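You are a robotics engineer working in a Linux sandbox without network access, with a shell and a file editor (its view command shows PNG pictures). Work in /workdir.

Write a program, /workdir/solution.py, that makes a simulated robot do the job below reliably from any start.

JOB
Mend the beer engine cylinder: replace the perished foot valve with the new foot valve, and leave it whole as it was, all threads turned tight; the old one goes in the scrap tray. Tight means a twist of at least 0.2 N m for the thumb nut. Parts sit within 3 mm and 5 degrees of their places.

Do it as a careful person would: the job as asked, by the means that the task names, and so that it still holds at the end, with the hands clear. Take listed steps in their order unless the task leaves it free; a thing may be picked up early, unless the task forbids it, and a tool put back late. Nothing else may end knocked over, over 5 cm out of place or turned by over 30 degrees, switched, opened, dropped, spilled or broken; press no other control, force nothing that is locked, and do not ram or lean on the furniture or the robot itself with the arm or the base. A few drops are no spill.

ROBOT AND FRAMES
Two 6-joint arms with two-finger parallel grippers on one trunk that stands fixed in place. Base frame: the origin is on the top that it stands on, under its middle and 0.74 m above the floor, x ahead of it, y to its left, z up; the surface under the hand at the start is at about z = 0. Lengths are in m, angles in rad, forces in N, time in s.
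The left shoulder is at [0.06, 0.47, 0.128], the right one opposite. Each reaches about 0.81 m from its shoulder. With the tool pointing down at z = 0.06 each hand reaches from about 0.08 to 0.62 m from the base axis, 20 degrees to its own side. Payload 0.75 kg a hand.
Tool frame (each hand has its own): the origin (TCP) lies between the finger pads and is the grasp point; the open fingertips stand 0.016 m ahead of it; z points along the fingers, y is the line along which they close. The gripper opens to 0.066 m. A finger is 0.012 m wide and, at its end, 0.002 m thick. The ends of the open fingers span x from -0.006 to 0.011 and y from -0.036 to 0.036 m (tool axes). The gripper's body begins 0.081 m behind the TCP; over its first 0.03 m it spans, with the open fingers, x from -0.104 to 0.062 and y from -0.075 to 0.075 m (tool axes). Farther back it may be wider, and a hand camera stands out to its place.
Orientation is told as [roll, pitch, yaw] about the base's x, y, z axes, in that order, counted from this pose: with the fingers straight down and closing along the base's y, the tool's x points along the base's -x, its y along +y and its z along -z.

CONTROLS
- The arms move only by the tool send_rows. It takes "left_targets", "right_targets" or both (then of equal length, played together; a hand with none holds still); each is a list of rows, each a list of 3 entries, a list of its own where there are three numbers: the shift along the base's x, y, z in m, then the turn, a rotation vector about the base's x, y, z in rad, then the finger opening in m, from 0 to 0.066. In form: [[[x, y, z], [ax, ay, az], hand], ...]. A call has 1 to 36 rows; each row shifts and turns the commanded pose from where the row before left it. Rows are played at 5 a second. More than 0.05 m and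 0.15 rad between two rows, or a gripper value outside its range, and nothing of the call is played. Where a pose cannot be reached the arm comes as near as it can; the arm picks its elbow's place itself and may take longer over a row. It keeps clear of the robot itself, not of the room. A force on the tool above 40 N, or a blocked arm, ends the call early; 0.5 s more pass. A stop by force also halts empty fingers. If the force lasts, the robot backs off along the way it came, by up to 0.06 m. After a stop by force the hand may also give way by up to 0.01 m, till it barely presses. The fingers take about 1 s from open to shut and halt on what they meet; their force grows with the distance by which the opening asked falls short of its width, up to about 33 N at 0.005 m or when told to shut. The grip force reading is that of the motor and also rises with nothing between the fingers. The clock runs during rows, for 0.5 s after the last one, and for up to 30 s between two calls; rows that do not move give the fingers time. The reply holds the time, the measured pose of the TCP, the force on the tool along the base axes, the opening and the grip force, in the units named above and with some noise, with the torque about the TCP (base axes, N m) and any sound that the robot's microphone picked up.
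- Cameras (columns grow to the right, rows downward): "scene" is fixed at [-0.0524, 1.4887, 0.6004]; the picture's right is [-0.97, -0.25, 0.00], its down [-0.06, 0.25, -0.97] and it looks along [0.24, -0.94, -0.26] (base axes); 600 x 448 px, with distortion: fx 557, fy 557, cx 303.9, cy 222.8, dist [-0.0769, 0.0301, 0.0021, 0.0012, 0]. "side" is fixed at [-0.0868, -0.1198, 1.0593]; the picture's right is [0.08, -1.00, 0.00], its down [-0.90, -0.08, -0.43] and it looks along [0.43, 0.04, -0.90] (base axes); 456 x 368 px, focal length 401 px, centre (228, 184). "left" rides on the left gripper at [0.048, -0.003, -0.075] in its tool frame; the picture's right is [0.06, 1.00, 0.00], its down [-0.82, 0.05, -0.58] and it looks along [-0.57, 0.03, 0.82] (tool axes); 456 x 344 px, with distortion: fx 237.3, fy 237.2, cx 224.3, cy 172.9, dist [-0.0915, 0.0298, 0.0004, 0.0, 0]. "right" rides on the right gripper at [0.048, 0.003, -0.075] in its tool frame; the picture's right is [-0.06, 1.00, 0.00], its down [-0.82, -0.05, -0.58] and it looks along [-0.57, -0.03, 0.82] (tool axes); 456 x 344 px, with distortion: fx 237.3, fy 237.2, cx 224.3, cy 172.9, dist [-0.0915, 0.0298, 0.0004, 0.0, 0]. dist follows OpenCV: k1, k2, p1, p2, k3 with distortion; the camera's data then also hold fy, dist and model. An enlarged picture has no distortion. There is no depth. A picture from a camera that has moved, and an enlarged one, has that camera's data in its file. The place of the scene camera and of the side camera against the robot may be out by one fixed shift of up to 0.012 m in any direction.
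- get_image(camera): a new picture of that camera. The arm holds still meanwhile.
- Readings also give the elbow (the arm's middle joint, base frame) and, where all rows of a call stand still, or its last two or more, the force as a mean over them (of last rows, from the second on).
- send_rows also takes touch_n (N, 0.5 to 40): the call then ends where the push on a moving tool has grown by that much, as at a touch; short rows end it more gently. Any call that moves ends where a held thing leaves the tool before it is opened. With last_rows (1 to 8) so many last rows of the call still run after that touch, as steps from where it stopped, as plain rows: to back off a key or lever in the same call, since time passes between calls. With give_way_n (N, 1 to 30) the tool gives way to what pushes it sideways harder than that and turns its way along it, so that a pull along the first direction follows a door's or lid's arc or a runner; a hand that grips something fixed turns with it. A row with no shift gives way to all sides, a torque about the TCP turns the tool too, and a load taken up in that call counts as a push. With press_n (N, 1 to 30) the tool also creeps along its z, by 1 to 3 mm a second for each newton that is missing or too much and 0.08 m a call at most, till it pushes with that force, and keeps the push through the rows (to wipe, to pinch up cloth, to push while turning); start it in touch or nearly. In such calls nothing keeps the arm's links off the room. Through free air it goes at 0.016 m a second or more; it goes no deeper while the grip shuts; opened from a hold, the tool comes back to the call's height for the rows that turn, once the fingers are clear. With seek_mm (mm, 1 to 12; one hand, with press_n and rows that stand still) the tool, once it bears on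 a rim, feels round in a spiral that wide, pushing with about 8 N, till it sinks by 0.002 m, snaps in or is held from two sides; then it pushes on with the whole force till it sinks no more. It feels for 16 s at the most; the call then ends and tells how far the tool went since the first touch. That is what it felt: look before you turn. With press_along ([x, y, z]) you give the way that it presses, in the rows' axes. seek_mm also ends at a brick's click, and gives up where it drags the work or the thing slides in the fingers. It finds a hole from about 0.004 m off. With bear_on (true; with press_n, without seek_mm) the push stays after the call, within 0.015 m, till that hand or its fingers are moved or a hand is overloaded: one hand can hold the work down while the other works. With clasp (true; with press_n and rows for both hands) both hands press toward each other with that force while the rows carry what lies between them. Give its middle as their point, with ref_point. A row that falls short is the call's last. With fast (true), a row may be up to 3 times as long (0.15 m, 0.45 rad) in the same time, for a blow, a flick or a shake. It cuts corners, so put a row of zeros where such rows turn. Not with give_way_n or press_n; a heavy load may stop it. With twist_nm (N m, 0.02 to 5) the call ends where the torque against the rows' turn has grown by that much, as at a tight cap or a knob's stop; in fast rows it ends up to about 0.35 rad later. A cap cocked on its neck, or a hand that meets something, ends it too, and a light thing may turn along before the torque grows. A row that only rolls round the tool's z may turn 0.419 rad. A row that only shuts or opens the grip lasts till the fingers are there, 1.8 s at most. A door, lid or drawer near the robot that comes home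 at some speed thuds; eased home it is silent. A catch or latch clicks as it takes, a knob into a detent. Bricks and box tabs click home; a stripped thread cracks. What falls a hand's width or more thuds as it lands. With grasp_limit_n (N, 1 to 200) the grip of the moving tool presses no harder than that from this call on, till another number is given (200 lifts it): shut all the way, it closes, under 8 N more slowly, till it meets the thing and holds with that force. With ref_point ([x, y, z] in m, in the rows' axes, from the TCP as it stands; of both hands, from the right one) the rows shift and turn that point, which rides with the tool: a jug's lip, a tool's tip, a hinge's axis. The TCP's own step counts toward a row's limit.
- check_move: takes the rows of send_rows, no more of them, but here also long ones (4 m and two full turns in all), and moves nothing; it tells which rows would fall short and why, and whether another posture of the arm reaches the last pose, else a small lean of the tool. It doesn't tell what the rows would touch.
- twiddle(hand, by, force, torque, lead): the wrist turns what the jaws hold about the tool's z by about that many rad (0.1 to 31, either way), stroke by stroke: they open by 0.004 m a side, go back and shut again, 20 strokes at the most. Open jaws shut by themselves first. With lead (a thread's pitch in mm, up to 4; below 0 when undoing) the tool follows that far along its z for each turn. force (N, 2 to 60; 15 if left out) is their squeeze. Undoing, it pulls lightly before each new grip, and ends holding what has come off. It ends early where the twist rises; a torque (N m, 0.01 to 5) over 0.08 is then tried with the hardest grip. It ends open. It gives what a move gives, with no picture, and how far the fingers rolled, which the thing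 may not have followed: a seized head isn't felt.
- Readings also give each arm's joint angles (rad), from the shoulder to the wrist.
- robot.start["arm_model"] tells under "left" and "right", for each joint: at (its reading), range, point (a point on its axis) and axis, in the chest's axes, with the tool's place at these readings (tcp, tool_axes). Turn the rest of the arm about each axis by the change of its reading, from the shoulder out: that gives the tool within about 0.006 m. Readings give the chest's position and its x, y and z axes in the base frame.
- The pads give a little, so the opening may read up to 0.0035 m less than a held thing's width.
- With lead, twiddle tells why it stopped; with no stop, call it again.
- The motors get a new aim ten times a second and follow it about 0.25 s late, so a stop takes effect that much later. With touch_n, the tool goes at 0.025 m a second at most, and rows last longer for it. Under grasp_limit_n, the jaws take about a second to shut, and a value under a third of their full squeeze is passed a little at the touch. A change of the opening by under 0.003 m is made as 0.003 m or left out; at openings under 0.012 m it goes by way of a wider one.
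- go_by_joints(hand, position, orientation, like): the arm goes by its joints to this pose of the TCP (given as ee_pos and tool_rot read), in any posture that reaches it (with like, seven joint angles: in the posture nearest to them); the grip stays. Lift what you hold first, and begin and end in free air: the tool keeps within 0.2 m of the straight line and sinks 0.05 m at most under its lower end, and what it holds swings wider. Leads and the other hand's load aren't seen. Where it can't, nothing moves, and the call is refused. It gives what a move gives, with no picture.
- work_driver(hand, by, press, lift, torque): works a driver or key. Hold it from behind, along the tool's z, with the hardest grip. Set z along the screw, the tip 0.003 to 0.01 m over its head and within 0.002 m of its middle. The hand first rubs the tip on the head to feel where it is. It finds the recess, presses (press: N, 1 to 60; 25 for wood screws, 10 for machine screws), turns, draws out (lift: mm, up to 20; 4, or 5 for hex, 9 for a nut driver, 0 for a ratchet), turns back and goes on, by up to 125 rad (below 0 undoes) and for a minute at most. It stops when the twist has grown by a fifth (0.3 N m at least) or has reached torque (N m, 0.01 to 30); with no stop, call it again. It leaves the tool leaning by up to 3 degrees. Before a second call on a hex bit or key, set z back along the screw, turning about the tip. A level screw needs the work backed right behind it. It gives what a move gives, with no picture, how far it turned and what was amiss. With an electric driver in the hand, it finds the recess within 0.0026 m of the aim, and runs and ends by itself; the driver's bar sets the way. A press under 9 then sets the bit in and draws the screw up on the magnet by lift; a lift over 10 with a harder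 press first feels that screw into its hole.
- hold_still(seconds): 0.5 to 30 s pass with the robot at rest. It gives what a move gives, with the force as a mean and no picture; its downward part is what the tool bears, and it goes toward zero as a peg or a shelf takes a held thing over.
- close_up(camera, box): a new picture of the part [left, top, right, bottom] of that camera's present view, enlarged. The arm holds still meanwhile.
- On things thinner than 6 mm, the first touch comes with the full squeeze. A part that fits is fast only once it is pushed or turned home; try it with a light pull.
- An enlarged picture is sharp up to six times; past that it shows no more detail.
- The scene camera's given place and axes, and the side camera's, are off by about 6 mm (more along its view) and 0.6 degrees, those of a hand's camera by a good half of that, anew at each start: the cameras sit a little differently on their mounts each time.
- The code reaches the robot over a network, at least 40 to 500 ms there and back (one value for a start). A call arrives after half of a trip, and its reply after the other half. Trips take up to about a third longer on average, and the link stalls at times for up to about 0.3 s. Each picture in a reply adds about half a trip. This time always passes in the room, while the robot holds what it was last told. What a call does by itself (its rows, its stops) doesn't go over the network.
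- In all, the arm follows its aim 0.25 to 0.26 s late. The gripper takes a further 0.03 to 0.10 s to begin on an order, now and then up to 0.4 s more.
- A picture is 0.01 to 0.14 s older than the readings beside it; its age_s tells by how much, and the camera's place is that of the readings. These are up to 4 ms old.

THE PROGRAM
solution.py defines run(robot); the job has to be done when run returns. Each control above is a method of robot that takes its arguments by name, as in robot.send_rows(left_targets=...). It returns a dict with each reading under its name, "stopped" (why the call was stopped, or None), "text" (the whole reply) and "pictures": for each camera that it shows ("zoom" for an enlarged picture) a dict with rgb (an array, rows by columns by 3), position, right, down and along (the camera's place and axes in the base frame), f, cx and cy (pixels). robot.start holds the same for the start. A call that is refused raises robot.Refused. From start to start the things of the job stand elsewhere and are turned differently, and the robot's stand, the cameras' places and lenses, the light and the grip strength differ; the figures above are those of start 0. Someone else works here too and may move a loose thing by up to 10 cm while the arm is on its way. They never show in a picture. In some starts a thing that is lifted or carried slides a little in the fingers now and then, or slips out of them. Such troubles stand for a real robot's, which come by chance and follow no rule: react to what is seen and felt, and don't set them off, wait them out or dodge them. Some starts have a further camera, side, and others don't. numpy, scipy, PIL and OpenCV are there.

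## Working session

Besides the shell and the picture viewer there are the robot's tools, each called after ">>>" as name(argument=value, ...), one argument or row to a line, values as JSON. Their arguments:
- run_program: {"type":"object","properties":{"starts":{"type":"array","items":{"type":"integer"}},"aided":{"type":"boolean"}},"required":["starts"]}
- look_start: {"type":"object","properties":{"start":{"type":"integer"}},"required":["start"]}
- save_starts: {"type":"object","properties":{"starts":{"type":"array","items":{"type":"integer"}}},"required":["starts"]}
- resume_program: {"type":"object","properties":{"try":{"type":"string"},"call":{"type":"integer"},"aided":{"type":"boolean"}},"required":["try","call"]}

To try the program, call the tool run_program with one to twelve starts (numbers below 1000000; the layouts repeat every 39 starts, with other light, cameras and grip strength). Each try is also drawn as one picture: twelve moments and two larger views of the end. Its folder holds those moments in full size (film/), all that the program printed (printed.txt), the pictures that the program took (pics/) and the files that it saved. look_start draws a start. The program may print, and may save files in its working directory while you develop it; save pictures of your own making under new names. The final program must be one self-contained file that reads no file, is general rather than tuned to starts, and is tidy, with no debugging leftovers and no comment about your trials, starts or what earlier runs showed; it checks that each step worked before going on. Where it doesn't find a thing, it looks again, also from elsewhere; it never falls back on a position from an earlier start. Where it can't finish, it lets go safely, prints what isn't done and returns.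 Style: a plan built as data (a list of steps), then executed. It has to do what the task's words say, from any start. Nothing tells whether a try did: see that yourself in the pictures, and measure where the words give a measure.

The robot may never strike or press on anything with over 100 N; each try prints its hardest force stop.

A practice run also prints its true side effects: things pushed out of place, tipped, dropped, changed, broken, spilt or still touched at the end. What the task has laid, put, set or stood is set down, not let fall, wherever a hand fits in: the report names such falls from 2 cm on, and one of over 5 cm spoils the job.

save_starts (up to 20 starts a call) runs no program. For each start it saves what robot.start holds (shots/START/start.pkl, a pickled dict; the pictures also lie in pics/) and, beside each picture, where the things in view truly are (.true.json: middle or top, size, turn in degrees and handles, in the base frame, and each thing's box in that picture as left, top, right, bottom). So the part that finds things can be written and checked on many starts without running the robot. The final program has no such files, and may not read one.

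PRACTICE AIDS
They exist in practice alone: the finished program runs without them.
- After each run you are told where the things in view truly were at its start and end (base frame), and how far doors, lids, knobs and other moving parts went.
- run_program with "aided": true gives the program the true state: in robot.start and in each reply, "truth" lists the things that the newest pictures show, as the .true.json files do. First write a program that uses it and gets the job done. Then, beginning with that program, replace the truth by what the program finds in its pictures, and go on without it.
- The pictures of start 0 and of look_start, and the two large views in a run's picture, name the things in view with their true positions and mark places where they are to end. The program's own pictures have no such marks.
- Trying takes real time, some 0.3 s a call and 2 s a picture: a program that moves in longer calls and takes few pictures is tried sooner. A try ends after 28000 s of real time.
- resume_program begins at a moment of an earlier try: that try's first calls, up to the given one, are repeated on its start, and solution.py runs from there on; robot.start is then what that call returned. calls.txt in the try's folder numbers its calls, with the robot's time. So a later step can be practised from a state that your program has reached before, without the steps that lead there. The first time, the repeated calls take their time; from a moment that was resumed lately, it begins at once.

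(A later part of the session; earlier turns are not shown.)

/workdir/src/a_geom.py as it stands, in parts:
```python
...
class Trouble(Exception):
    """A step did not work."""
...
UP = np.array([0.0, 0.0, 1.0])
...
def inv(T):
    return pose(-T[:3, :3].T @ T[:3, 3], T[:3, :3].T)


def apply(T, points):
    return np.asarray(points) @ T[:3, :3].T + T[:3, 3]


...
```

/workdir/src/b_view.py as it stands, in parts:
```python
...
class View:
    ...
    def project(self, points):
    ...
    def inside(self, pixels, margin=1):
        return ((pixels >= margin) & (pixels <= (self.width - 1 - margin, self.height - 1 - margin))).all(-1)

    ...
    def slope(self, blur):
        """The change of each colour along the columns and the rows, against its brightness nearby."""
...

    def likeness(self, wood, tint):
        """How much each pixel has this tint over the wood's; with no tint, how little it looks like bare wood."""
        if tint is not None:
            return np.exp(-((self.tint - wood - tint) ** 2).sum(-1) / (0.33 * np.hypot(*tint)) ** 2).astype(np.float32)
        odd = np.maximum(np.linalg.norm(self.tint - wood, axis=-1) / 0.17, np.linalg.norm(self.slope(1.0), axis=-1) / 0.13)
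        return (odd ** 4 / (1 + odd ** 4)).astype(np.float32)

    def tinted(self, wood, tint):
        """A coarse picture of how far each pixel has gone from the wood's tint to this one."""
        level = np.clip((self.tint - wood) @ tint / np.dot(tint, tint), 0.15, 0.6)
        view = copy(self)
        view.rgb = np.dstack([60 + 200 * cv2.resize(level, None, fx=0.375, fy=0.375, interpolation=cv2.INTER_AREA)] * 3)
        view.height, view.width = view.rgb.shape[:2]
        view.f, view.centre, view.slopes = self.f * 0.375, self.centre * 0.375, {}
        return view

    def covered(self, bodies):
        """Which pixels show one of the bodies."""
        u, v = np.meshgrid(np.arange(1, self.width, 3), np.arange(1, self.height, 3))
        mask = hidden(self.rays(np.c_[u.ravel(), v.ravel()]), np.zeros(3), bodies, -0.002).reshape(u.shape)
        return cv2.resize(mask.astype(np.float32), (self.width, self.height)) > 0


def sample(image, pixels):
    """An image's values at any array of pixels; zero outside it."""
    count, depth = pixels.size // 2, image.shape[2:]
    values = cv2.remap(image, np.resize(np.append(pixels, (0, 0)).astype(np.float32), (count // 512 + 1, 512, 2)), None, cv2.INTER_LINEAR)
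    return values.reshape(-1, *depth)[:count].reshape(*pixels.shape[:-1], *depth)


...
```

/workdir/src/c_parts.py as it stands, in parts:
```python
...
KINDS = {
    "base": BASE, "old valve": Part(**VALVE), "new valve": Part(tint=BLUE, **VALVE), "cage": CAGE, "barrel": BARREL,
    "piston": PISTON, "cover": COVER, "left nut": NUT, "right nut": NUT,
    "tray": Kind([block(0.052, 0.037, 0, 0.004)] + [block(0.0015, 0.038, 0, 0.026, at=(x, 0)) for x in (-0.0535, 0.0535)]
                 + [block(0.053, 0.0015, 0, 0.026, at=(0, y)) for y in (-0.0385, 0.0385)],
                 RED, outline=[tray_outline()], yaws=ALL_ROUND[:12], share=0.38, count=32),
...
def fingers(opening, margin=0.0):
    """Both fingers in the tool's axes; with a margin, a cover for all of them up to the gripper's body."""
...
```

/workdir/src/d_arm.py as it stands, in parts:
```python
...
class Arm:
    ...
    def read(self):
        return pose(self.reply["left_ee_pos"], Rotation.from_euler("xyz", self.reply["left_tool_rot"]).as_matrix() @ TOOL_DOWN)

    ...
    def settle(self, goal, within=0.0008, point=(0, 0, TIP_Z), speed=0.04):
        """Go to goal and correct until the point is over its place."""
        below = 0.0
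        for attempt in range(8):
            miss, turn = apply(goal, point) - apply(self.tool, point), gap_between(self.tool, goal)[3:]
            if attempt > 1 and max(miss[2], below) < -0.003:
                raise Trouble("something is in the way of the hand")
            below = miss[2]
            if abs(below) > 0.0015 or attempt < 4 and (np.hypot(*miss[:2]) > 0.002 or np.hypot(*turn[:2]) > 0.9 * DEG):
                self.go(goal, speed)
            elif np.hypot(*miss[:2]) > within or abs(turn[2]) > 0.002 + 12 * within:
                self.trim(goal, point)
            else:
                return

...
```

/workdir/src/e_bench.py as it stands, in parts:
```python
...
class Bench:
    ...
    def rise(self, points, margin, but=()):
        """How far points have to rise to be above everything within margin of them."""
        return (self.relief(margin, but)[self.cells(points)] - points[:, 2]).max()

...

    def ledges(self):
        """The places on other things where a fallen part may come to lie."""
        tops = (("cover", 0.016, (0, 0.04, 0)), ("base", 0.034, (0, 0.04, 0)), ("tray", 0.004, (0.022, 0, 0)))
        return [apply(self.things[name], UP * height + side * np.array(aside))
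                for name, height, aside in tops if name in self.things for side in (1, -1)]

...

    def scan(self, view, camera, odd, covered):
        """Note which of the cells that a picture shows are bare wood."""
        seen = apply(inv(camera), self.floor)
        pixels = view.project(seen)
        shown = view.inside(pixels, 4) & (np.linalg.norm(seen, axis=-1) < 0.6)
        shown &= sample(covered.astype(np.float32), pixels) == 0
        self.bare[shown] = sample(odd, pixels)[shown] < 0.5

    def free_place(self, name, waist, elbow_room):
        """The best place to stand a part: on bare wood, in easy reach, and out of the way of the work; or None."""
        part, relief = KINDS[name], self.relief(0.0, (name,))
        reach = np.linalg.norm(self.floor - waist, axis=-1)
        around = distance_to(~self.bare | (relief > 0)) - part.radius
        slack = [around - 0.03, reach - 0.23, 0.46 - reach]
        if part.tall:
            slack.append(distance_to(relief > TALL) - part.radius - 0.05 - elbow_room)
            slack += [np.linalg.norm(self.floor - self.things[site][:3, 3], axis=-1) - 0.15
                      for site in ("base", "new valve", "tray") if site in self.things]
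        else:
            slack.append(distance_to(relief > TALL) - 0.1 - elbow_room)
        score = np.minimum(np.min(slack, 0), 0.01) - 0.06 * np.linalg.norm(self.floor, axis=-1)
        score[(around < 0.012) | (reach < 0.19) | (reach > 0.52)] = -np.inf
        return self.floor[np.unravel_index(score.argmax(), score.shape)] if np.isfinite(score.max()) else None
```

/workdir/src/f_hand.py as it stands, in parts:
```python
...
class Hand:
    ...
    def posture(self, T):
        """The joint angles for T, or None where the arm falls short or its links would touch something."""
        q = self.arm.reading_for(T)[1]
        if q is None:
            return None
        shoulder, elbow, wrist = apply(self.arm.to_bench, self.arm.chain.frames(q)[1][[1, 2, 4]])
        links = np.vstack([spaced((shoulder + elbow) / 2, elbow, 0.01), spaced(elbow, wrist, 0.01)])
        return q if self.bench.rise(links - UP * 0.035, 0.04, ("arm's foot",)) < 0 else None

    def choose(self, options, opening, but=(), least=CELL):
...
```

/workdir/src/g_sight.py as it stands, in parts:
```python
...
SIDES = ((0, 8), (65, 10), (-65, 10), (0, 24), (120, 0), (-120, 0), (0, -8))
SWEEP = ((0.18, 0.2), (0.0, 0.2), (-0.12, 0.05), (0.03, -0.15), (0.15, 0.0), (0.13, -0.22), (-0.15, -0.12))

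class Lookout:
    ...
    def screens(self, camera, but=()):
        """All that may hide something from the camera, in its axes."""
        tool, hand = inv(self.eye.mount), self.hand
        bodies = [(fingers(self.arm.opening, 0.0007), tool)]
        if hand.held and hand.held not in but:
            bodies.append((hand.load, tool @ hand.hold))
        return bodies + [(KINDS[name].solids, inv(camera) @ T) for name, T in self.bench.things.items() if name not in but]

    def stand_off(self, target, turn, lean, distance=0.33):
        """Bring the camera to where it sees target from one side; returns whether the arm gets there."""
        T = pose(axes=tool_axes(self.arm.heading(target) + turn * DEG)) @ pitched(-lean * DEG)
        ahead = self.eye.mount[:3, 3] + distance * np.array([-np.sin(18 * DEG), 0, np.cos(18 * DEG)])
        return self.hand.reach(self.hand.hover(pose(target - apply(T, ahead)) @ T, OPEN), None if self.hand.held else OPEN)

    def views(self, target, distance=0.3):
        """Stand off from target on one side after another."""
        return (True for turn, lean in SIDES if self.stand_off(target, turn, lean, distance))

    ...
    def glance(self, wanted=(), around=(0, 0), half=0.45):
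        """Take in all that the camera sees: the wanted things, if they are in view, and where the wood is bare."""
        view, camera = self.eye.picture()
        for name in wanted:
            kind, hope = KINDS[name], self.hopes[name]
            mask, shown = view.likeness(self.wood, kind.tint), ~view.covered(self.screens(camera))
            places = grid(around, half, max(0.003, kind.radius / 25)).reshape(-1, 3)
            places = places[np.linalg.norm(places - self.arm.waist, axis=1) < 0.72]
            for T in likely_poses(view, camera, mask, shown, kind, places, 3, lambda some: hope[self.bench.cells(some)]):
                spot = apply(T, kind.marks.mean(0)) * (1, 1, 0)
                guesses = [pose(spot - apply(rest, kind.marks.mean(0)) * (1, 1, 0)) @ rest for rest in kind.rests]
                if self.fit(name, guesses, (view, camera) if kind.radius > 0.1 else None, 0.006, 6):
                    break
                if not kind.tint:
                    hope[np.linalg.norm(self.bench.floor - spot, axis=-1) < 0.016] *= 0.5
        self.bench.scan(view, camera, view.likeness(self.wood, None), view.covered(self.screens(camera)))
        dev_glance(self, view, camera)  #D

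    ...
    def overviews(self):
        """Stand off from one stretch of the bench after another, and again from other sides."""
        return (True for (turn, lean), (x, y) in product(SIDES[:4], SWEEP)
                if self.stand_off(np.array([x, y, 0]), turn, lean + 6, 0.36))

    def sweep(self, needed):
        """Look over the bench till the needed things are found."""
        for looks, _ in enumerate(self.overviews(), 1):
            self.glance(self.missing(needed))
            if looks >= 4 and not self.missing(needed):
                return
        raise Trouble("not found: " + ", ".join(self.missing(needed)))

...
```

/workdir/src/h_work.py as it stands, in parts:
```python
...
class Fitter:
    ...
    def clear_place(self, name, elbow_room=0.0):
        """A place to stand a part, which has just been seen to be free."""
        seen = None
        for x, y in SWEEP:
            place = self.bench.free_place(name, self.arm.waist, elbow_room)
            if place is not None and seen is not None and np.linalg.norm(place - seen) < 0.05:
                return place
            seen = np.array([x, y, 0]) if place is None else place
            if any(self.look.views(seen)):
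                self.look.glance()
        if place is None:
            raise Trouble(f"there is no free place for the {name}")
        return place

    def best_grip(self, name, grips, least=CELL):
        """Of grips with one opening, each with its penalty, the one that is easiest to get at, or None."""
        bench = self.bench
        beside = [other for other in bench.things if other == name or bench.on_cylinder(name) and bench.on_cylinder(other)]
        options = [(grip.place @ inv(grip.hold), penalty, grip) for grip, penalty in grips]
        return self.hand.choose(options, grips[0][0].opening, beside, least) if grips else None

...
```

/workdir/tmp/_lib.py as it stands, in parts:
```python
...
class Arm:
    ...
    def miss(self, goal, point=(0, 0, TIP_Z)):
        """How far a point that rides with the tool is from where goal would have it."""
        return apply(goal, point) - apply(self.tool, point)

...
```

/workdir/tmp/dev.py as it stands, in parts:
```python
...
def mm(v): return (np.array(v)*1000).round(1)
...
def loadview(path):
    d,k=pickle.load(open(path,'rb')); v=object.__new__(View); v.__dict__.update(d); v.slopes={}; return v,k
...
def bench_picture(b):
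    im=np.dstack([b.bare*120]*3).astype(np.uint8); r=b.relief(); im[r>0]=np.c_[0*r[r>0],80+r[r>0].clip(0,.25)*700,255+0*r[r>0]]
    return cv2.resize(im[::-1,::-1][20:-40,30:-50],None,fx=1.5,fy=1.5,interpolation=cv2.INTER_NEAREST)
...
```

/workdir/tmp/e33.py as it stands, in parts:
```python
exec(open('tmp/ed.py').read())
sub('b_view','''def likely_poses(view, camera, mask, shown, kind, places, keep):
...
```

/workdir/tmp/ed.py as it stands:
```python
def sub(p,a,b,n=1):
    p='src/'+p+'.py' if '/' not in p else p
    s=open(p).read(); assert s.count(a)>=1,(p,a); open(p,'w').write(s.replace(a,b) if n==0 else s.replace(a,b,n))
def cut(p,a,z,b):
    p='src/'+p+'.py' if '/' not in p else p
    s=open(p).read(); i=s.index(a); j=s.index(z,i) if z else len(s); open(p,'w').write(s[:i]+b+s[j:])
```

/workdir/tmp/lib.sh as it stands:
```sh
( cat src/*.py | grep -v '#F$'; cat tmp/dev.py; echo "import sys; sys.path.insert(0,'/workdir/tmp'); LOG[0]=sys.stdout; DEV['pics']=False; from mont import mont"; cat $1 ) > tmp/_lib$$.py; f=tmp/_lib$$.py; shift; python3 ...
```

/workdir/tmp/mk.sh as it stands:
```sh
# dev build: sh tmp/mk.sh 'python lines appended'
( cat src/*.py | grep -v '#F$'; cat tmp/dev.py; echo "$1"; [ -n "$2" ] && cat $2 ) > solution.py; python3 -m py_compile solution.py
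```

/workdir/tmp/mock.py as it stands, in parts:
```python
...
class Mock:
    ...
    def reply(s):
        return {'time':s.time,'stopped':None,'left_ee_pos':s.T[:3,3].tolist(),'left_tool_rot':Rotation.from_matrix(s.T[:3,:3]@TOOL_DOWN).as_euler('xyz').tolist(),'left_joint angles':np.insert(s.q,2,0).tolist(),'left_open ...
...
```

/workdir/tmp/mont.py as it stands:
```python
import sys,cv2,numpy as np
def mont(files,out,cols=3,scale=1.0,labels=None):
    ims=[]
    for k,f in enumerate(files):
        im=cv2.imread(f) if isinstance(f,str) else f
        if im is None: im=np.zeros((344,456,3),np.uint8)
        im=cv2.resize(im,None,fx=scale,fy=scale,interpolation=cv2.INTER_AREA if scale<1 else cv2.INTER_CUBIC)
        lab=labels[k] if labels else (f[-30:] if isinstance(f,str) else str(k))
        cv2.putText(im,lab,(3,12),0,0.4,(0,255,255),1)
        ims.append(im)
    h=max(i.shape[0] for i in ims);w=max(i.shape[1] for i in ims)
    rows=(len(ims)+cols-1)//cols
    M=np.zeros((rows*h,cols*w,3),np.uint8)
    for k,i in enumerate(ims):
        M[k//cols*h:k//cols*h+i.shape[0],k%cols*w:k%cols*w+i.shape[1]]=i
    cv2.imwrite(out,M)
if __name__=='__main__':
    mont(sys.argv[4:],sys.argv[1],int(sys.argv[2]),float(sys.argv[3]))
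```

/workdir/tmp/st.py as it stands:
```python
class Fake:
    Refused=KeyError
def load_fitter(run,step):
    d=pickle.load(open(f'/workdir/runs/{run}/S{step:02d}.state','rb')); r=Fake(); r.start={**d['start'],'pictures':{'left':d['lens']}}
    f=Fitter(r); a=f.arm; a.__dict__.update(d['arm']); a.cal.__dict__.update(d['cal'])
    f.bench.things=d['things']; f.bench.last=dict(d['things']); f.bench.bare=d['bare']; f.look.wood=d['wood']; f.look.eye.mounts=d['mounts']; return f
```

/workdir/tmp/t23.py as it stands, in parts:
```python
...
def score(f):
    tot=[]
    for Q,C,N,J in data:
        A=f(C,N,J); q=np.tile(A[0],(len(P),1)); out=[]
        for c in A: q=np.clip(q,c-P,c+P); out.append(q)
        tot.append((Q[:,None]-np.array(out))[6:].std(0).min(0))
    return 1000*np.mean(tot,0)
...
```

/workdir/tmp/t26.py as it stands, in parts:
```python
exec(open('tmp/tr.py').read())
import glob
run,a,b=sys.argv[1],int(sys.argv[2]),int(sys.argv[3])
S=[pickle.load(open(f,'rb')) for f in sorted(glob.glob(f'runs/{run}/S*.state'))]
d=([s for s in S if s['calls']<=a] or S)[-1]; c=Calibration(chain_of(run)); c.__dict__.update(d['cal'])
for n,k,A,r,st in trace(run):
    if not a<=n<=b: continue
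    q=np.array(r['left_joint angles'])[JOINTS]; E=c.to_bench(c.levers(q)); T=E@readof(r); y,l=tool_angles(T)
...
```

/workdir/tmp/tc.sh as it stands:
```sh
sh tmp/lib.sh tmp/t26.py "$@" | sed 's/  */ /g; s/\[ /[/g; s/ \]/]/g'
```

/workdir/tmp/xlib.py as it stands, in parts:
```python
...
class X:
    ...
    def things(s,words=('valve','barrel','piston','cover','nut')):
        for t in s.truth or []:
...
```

```bash
cd /workdir && cp -r src old/src_039 && cat > tmp/e34.py <<'EOF'
exec(open('tmp/ed.py').read())
sub('d_arm','''        below = 0.0
        for attempt in range(8):''','''        for attempt in range(8):''')
sub('d_arm','''            if attempt > 1 and max(miss[2], below) < -0.003:
                raise Trouble("something is in the way of the hand")
            below = miss[2]
            if abs(below) > 0.0015''','''            if attempt and miss[2] < -0.002 and self.reply["left_ft_force"][2] > 11:
                raise Trouble("something is in the way of the hand")
            if abs(miss[2]) > 0.0015''')
cut('b_view','    def likeness(self','    def tinted(self','''    def off_tint(self, wood):
        """How far each pixel's tint is from the wood's; above 1 it is plainly another."""
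        return np.linalg.norm(self.tint - wood, axis=-1) / 0.17

    def likeness(self, wood, tint):
        """How much each pixel has this tint over the wood's; with no tint, how little it looks like wood or shadow."""
        if tint is not None:
            return np.exp(-((self.tint - wood - tint) ** 2).sum(-1) / (0.33 * np.hypot(*tint)) ** 2).astype(np.float32)
        sharp = np.linalg.norm(self.slope(1.0), axis=-1) / 0.13
        odd = np.clip(self.off_tint(wood), sharp, cv2.dilate(sharp, np.ones((25, 25))))
        return (odd ** 4 / (1 + odd ** 4)).astype(np.float32)

''')
cut('e_bench','    def scan(self','    def free_place','''    def scan(self, view, camera, wood, covered):
        """Note which of the cells that a picture shows are bare wood; those in a shadow stay what they were."""
        seen = apply(inv(camera), self.floor)
        pixels = view.project(seen)
        shown = view.inside(pixels, 4) & (np.linalg.norm(seen, axis=-1) < 0.6)
        shown &= sample(covered.astype(np.float32), pixels) == 0
        plain = self.bare | (sample(view.off_tint(wood), pixels) < 1)
        self.bare[shown] = (plain & (sample(view.likeness(wood, None), pixels) < 0.5))[shown]

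''')
sub('g_sight','self.bench.scan(view, camera, view.likeness(self.wood, None), view.covered(self.screens(camera)))','self.bench.scan(view, camera, self.wood, view.covered(self.screens(camera)))')
sub('e_bench','''"""The best place to stand a part: on bare wood, in easy reach, and out of the way of the work; or None."""''','''"""The best place to stand a part: on bare wood before the robot, in easy reach, out of the work's way; or None."""''')
sub('e_bench','''        score[(around < 0.012) | (reach < 0.19) | (reach > 0.52)] = -np.inf
''','''        ahead, left, _ = np.moveaxis(apply(inv(self.things["mast"]), self.floor), -1, 0)
        score[(around < 0.012) | (reach < 0.19) | (reach > 0.52) | (ahead < -0.07) | (left > 0.55)] = -np.inf
''')
cut('h_work','        seen = None\n','    def best_grip','''        seen, overviews = None, self.look.overviews()
        for _ in range(16):
            place = self.bench.free_place(name, self.arm.waist, elbow_room)
            if place is not None and seen is not None and np.linalg.norm(place - seen) < 0.05:
                return place
            seen = place
            if any(overviews if place is None else self.look.views(place)):
                self.look.glance()
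        raise Trouble(f"there is no free place for the {name}")

''')
cut('g_sight','        return (True for (turn, lean), (x, y) in product(SIDES[:4], SWEEP)','    def sweep','''        return (True for first, (x, y) in product(range(4), SWEEP)
                if any(self.stand_off(np.array([x, y, 0]), turn, lean + 6, 0.36) for turn, lean in SIDES[first:]))

''')
sub('g_sight','SWEEP = ((0.18, 0.2), (0.0, 0.2), (-0.12, 0.05), (0.03, -0.15), (0.15, 0.0), (0.13, -0.22), (-0.15, -0.12))','SWEEP = ((0.18, 0.2), (0.0, 0.2), (-0.14, 0.0), (-0.15, -0.12), (0.03, -0.15), (0.15, 0.0), (0.13, -0.22))')
sub('g_sight','if looks >= 4 and','if looks >= 5 and')
EOF
python3 tmp/e34.py && cat > tmp/t45.py <<'EOF'
exec(open('/workdir/tmp/st.py').read())
import glob
out=[]
for run in sys.argv[1:]:
    f=load_fitter(run,1); b=f.bench; b.bare[:]=False
    for p in sorted(glob.glob(f'/workdir/runs/{run}/*_glance.pkl'))[:22]:
        v,k=loadview(p); b.things=k['things']; b.reliefs.clear()
        bodies=[(fingers(k['opening'],0.0007),inv(k['mount']))]+[(KINDS[n].solids,inv(k['camera'])@T) for n,T in b.things.items()]
        b.scan(v,k['camera'],k['wood'],v.covered(bodies))
        pl=[b.free_place(n,k['waist'],0) for n in('cover','barrel','left nut')]
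        print(p[-25:],b.bare.sum(),[None if x is None else mm(x[:2]) for x in pl])
    cv2.imwrite(f'/tmp/b{run}.png',bench_picture(b)); out.append(f'/tmp/b{run}.png')
os.system('python3 tmp/mont.py tmp/m.png 3 1 '+' '.join(out))
EOF
sh tmp/lib.sh tmp/t45.py 039_start18 039_start30 039_start7
```

```text
39_start18/010_glance.pkl 6034 [None, array([136.,  84.]), array([140.,   8.])]
39_start18/013_glance.pkl 11374 [None, array([-104., -140.]), array([132.,  92.])]
39_start18/014_glance.pkl 11982 [None, array([152., -52.]), array([140.,   0.])]
39_start18/015_glance.pkl 15069 [None, array([144.,  72.]), array([140.,   0.])]
39_start18/016_glance.pkl 19741 [array([ -80., -172.]), array([ -96., -128.]), array([140.,   0.])]
39_start18/017_glance.pkl 21959 [array([ -80., -172.]), array([ -96., -128.]), array([140.,   0.])]
39_start18/019_glance.pkl 22329 [array([ -80., -172.]), array([ -96., -128.]), array([140.,   0.])]
39_start18/021_glance.pkl 22481 [array([ -80., -172.]), array([ -96., -128.]), array([140.,   0.])]
39_start18/022_glance.pkl 22497 [array([ -80., -172.]), array([ -96., -128.]), array([140., -44.])]
39_start18/024_glance.pkl 22480 [array([ -80., -172.]), array([ -96., -128.]), array([-140.,  -56.])]
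39_start18/025_glance.pkl 23150 [array([ -80., -172.]), array([ -64., -148.]), array([-144.,  -28.])]
39_start18/030_glance.pkl 24430 [array([ -84., -176.]), array([-104., -136.]), array([-144.,  -28.])]
39_start18/035_glance.pkl 24489 [None, array([-224.,  -32.]), array([140.,   8.])]
39_start18/036_glance.pkl 24961 [array([268., 284.]), array([-224.,  -32.]), array([140.,   8.])]
39_start18/037_glance.pkl 25228 [None, array([-224.,  -32.]), array([140.,   8.])]
39_start18/038_glance.pkl 25325 [None, array([-224.,  -32.]), array([-144.,  -28.])]
39_start18/039_glance.pkl 25327 [array([ 144., -100.]), array([152., -52.]), array([140., -24.])]
39_start18/040_glance.pkl 25166 [None, array([-224.,  -32.]), array([-144.,  -28.])]
39_start18/041_glance.pkl 25304 [None, array([-236.,  -32.]), array([-220.,  -20.])]
39_start18/042_glance.pkl 25549 [array([144., -96.]), array([144., -68.]), array([140.,  16.])]
39_start18/043_glance.pkl 25463 [None, array([-236.,  -32.]), array([132.,  92.])]
39_start18/044_glance.pkl 27627 [array([-260.,   24.]), array([-152.,   52.]), array([140.,   4.])]
39_start30/011_glance.pkl 5921 [None, array([128.,  88.]), array([132.,  92.])]
39_start30/013_glance.pkl 11218 [None, array([-100., -136.]), array([132.,  92.])]
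39_start30/014_glance.pkl 11718 [None, array([136.,  88.]), array([140.,   0.])]
39_start30/015_glance.pkl 14905 [None, array([136.,  88.]), array([140.,   0.])]
39_start30/017_glance.pkl 15106 [None, array([-100., -136.]), array([140.,   0.])]
39_start30/019_glance.pkl 15096 [None, array([-100., -136.]), array([156., -16.])]
39_start30/024_glance.pkl 16694 [None, array([ 68., 152.]), array([140.,  28.])]
39_start30/025_glance.pkl 16675 [None, array([ 64., 148.]), array([140.,  48.])]
39_start30/030_glance.pkl 16814 [None, array([ 64., 148.]), array([ 80., 164.])]
39_start30/031_glance.pkl 17361 [None, array([ 68., 152.]), array([ 80., 164.])]
39_start30/032_glance.pkl 20507 [None, array([-140.,   72.]), array([-140.,  -20.])]
39_start30/033_glance.pkl 20604 [None, array([-140.,   72.]), array([-140.,  -20.])]
39_start30/034_glance.pkl 20725 [None, array([-140.,   72.]), array([-140.,  -20.])]
39_start30/035_glance.pkl 21008 [None, array([-140.,   72.]), array([-140.,  -20.])]
39_start30/036_glance.pkl 23247 [array([-164.,   48.]), array([-160.,    0.]), array([-140.,    0.])]
39_start30/037_glance.pkl 24506 [array([-148.,  -16.]), array([-160.,    0.]), array([-140.,    0.])]
39_start30/038_glance.pkl 25003 [array([-252.,   68.]), array([-168.,   16.]), array([-152.,   24.])]
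39_start30/039_glance.pkl 26994 [array([-152.,    0.]), array([-160.,    0.]), array([-140.,    0.])]
39_start30/040_glance.pkl 26928 [array([-256.,   12.]), array([-160.,  -36.]), array([-140.,  -36.])]
39_start30/041_glance.pkl 27252 [array([-256.,   12.]), array([-160.,    0.]), array([-140.,    0.])]
39_start30/042_glance.pkl 27150 [array([-256.,   12.]), array([-160.,    0.]), array([-140.,    0.])]
39_start30/043_glance.pkl 27558 [array([-136.,  -24.]), array([-156.,  -36.]), array([-140.,    0.])]
039_start7/010_glance.pkl 4115 [None, array([120.,  96.]), array([ 88., 152.])]
039_start7/012_glance.pkl 10767 [None, array([ -68., -136.]), array([ 88., 152.])]
039_start7/013_glance.pkl 11182 [None, array([148.,  56.]), array([140.,  24.])]
039_start7/014_glance.pkl 13630 [array([ -88., -176.]), array([148.,  56.]), array([140.,  24.])]
039_start7/015_glance.pkl 17286 [array([-148., -148.]), array([-104., -124.]), array([140.,  24.])]
039_start7/016_glance.pkl 19984 [array([-148., -148.]), array([-104., -124.]), array([140.,  24.])]
039_start7/017_glance.pkl 20824 [array([-148., -148.]), array([-104., -124.]), array([140.,  24.])]
039_start7/019_glance.pkl 22337 [array([-148., -148.]), array([-104., -124.]), array([-152.,  -20.])]
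039_start7/021_glance.pkl 23345 [array([-152., -144.]), array([ 48., 156.]), array([-152.,  -20.])]
039_start7/022_glance.pkl 23614 [array([ 20., 236.]), array([  4., 160.]), array([140.,  56.])]
039_start7/023_glance.pkl 23744 [array([  4., 192.]), array([  0., 160.]), array([-140.,  -12.])]
039_start7/024_glance.pkl 23897 [array([  4., 192.]), array([  0., 160.]), array([-140.,  -12.])]
039_start7/025_glance.pkl 23844 [array([  4., 192.]), array([  0., 160.]), array([-140.,  -12.])]
039_start7/027_glance.pkl 23881 [array([  4., 192.]), array([  0., 160.]), array([-140.,  -12.])]
039_start7/028_glance.pkl 23789 [array([  4., 192.]), array([  0., 160.]), array([140.,  24.])]
039_start7/033_glance.pkl 23827 [array([  4., 192.]), array([  0., 160.]), array([-140.,  -12.])]
039_start7/034_glance.pkl 24292 [array([ 20., 200.]), array([ 36., 156.]), array([-140.,  -20.])]
039_start7/039_glance.pkl 24701 [array([  4., 192.]), array([  0., 160.]), array([140.,  24.])]
039_start7/044_glance.pkl 24929 [array([  4., 192.]), array([144.,  68.]), array([136.,  20.])]
039_start7/045_glance.pkl 26283 [array([  4., 192.]), array([144.,  68.]), array([136.,  20.])]
039_start7/046_glance.pkl 26606 [array([  4., 192.]), array([144.,  68.]), array([136.,  20.])]
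039_start7/051_glance.pkl 27876 [array([-16., 180.]), array([144.,  68.]), array([136.,  20.])]
```

View /workdir/tmp/m.png

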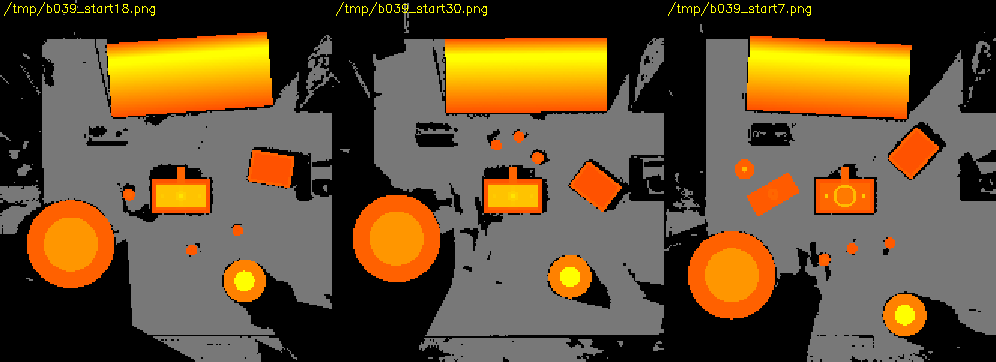

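```bash
cd /workdir && sh tmp/tc.sh 039_start30 582 590; grep -n "forearm" runs/039_start30/log.txt | cut -c1-400; ls runs/039_start30/film | head -20
```

```text
582 1004.9 go/droppi 4 [66.9 166.2 39.] -45.4 [-25.7 -25.7] o 65.8 g 0.0 F [0. -1. 0.] Tz 0.04 q5 -0.93 
583 1006.8 grip/droppi 2 [66.5 166.1 38.5] -45.0 [-26. -25.6] o 54.6 g 32.9 F [-1. 1. 3.] Tz -0.06 q5 -0.97 
584 1008.2 go/droppi 3 [63.2 169.2 48.2] -44.8 [-25.1 -24.7] o 54.6 g 33.1 F [-0. 0. -6.] Tz 0.0 q5 -0.63 
585 1009.7 go/droppi 3 [63.4 168.1 84.3] -45.4 [-25.3 -24.6] o 54.6 g 33.1 F [1. -1. -7.] Tz 0.02 q5 -0.40 
586 1014.2 go/droppi 16 [240.1 291.2 119.5] -4.5 [-1.2 49.5] o 54.6 g 32.8 F [-8. -1. -2.] Tz -0.03 q5 0.02 STOP
587 1015.5 grip/droppi 2 [241. 291.5 118.] -4.3 [-1.1 49.] o 54.6 g 32.7 F [-2. 0. -3.] Tz -0.03 q5 0.02 
588 1018.4 go/droppi 10 [150.9 312. 197.7] -0.9 [-0.2 -6.2] o 54.6 g 32.6 F [3. -1. -3.] Tz 0.06 q5 0.03 
590 1021.8 go/droppi 9 [231.5 310.6 114.1] 0.6 [-0.5 48.6] o 54.6 g 33.0 F [-4. -0. -4.] Tz -0.07 q5 0.07 
343:   STOP stopped in row 16 (left hand): the arm was blocked (forearm on something outside); the commanded pose is now the measured one
344:TROUBLE the arm was stopped (stopped in row 16 (left hand): the arm was blocked (forearm on something outside); the commanded pose is now the measured one) t 1014.2 call 586 at [240.1 291.2 119.5] ['seat:1806', 'fetch:1733', 'stand_up:1728', 'put_by:1710', 'set_down:1683', 'travel:1286', 'reach:1282', 'go:957', 'dropping:2122', 'rows:890']
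00_0s.png
01_63s.png
02_110s.png
03_179s.png
04_286s.png
05_442s.png
06_608s.png
07_793s.png
08_981s.png
09_1215s.png
10_1495s.png
11_1758s.png
```

View /workdir/start0/pics/000_scene.png

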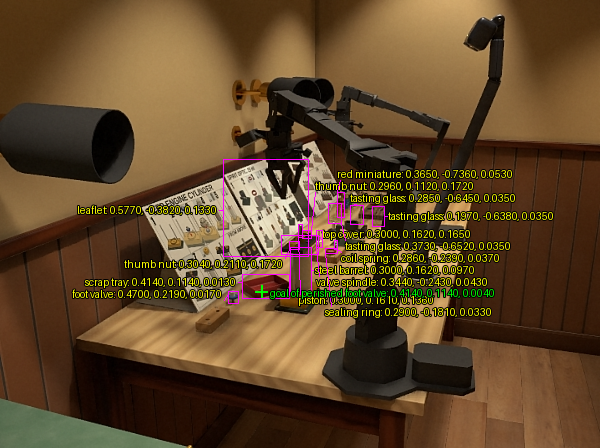

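```bash
cd /workdir && cat > tmp/e35.py <<'EOF'
exec(open('tmp/ed.py').read())
sub('f_hand','''        return q if self.bench.rise(links - UP * 0.035, 0.04, ("arm's foot",)) < 0 else None
''','''        clear = self.bench.rise(links - UP * 0.035, 0.04, ("arm's foot",)) < 0 and not self.bench.near_wall(wrist)
        return q if clear else None
''')
sub('e_bench','''    def ledges(self):''','''    def near_wall(self, point):
        """Whether a point lies near the wall, with its back to which the leaflet stands."""
        return "leaflet" in self.things and apply(inv(self.things["leaflet"]), point)[0] > 0.04

    def ledges(self):''')
EOF
python3 tmp/e35.py && sh tmp/mk.sh 'LAST=99'
```

```text
(no output)
```

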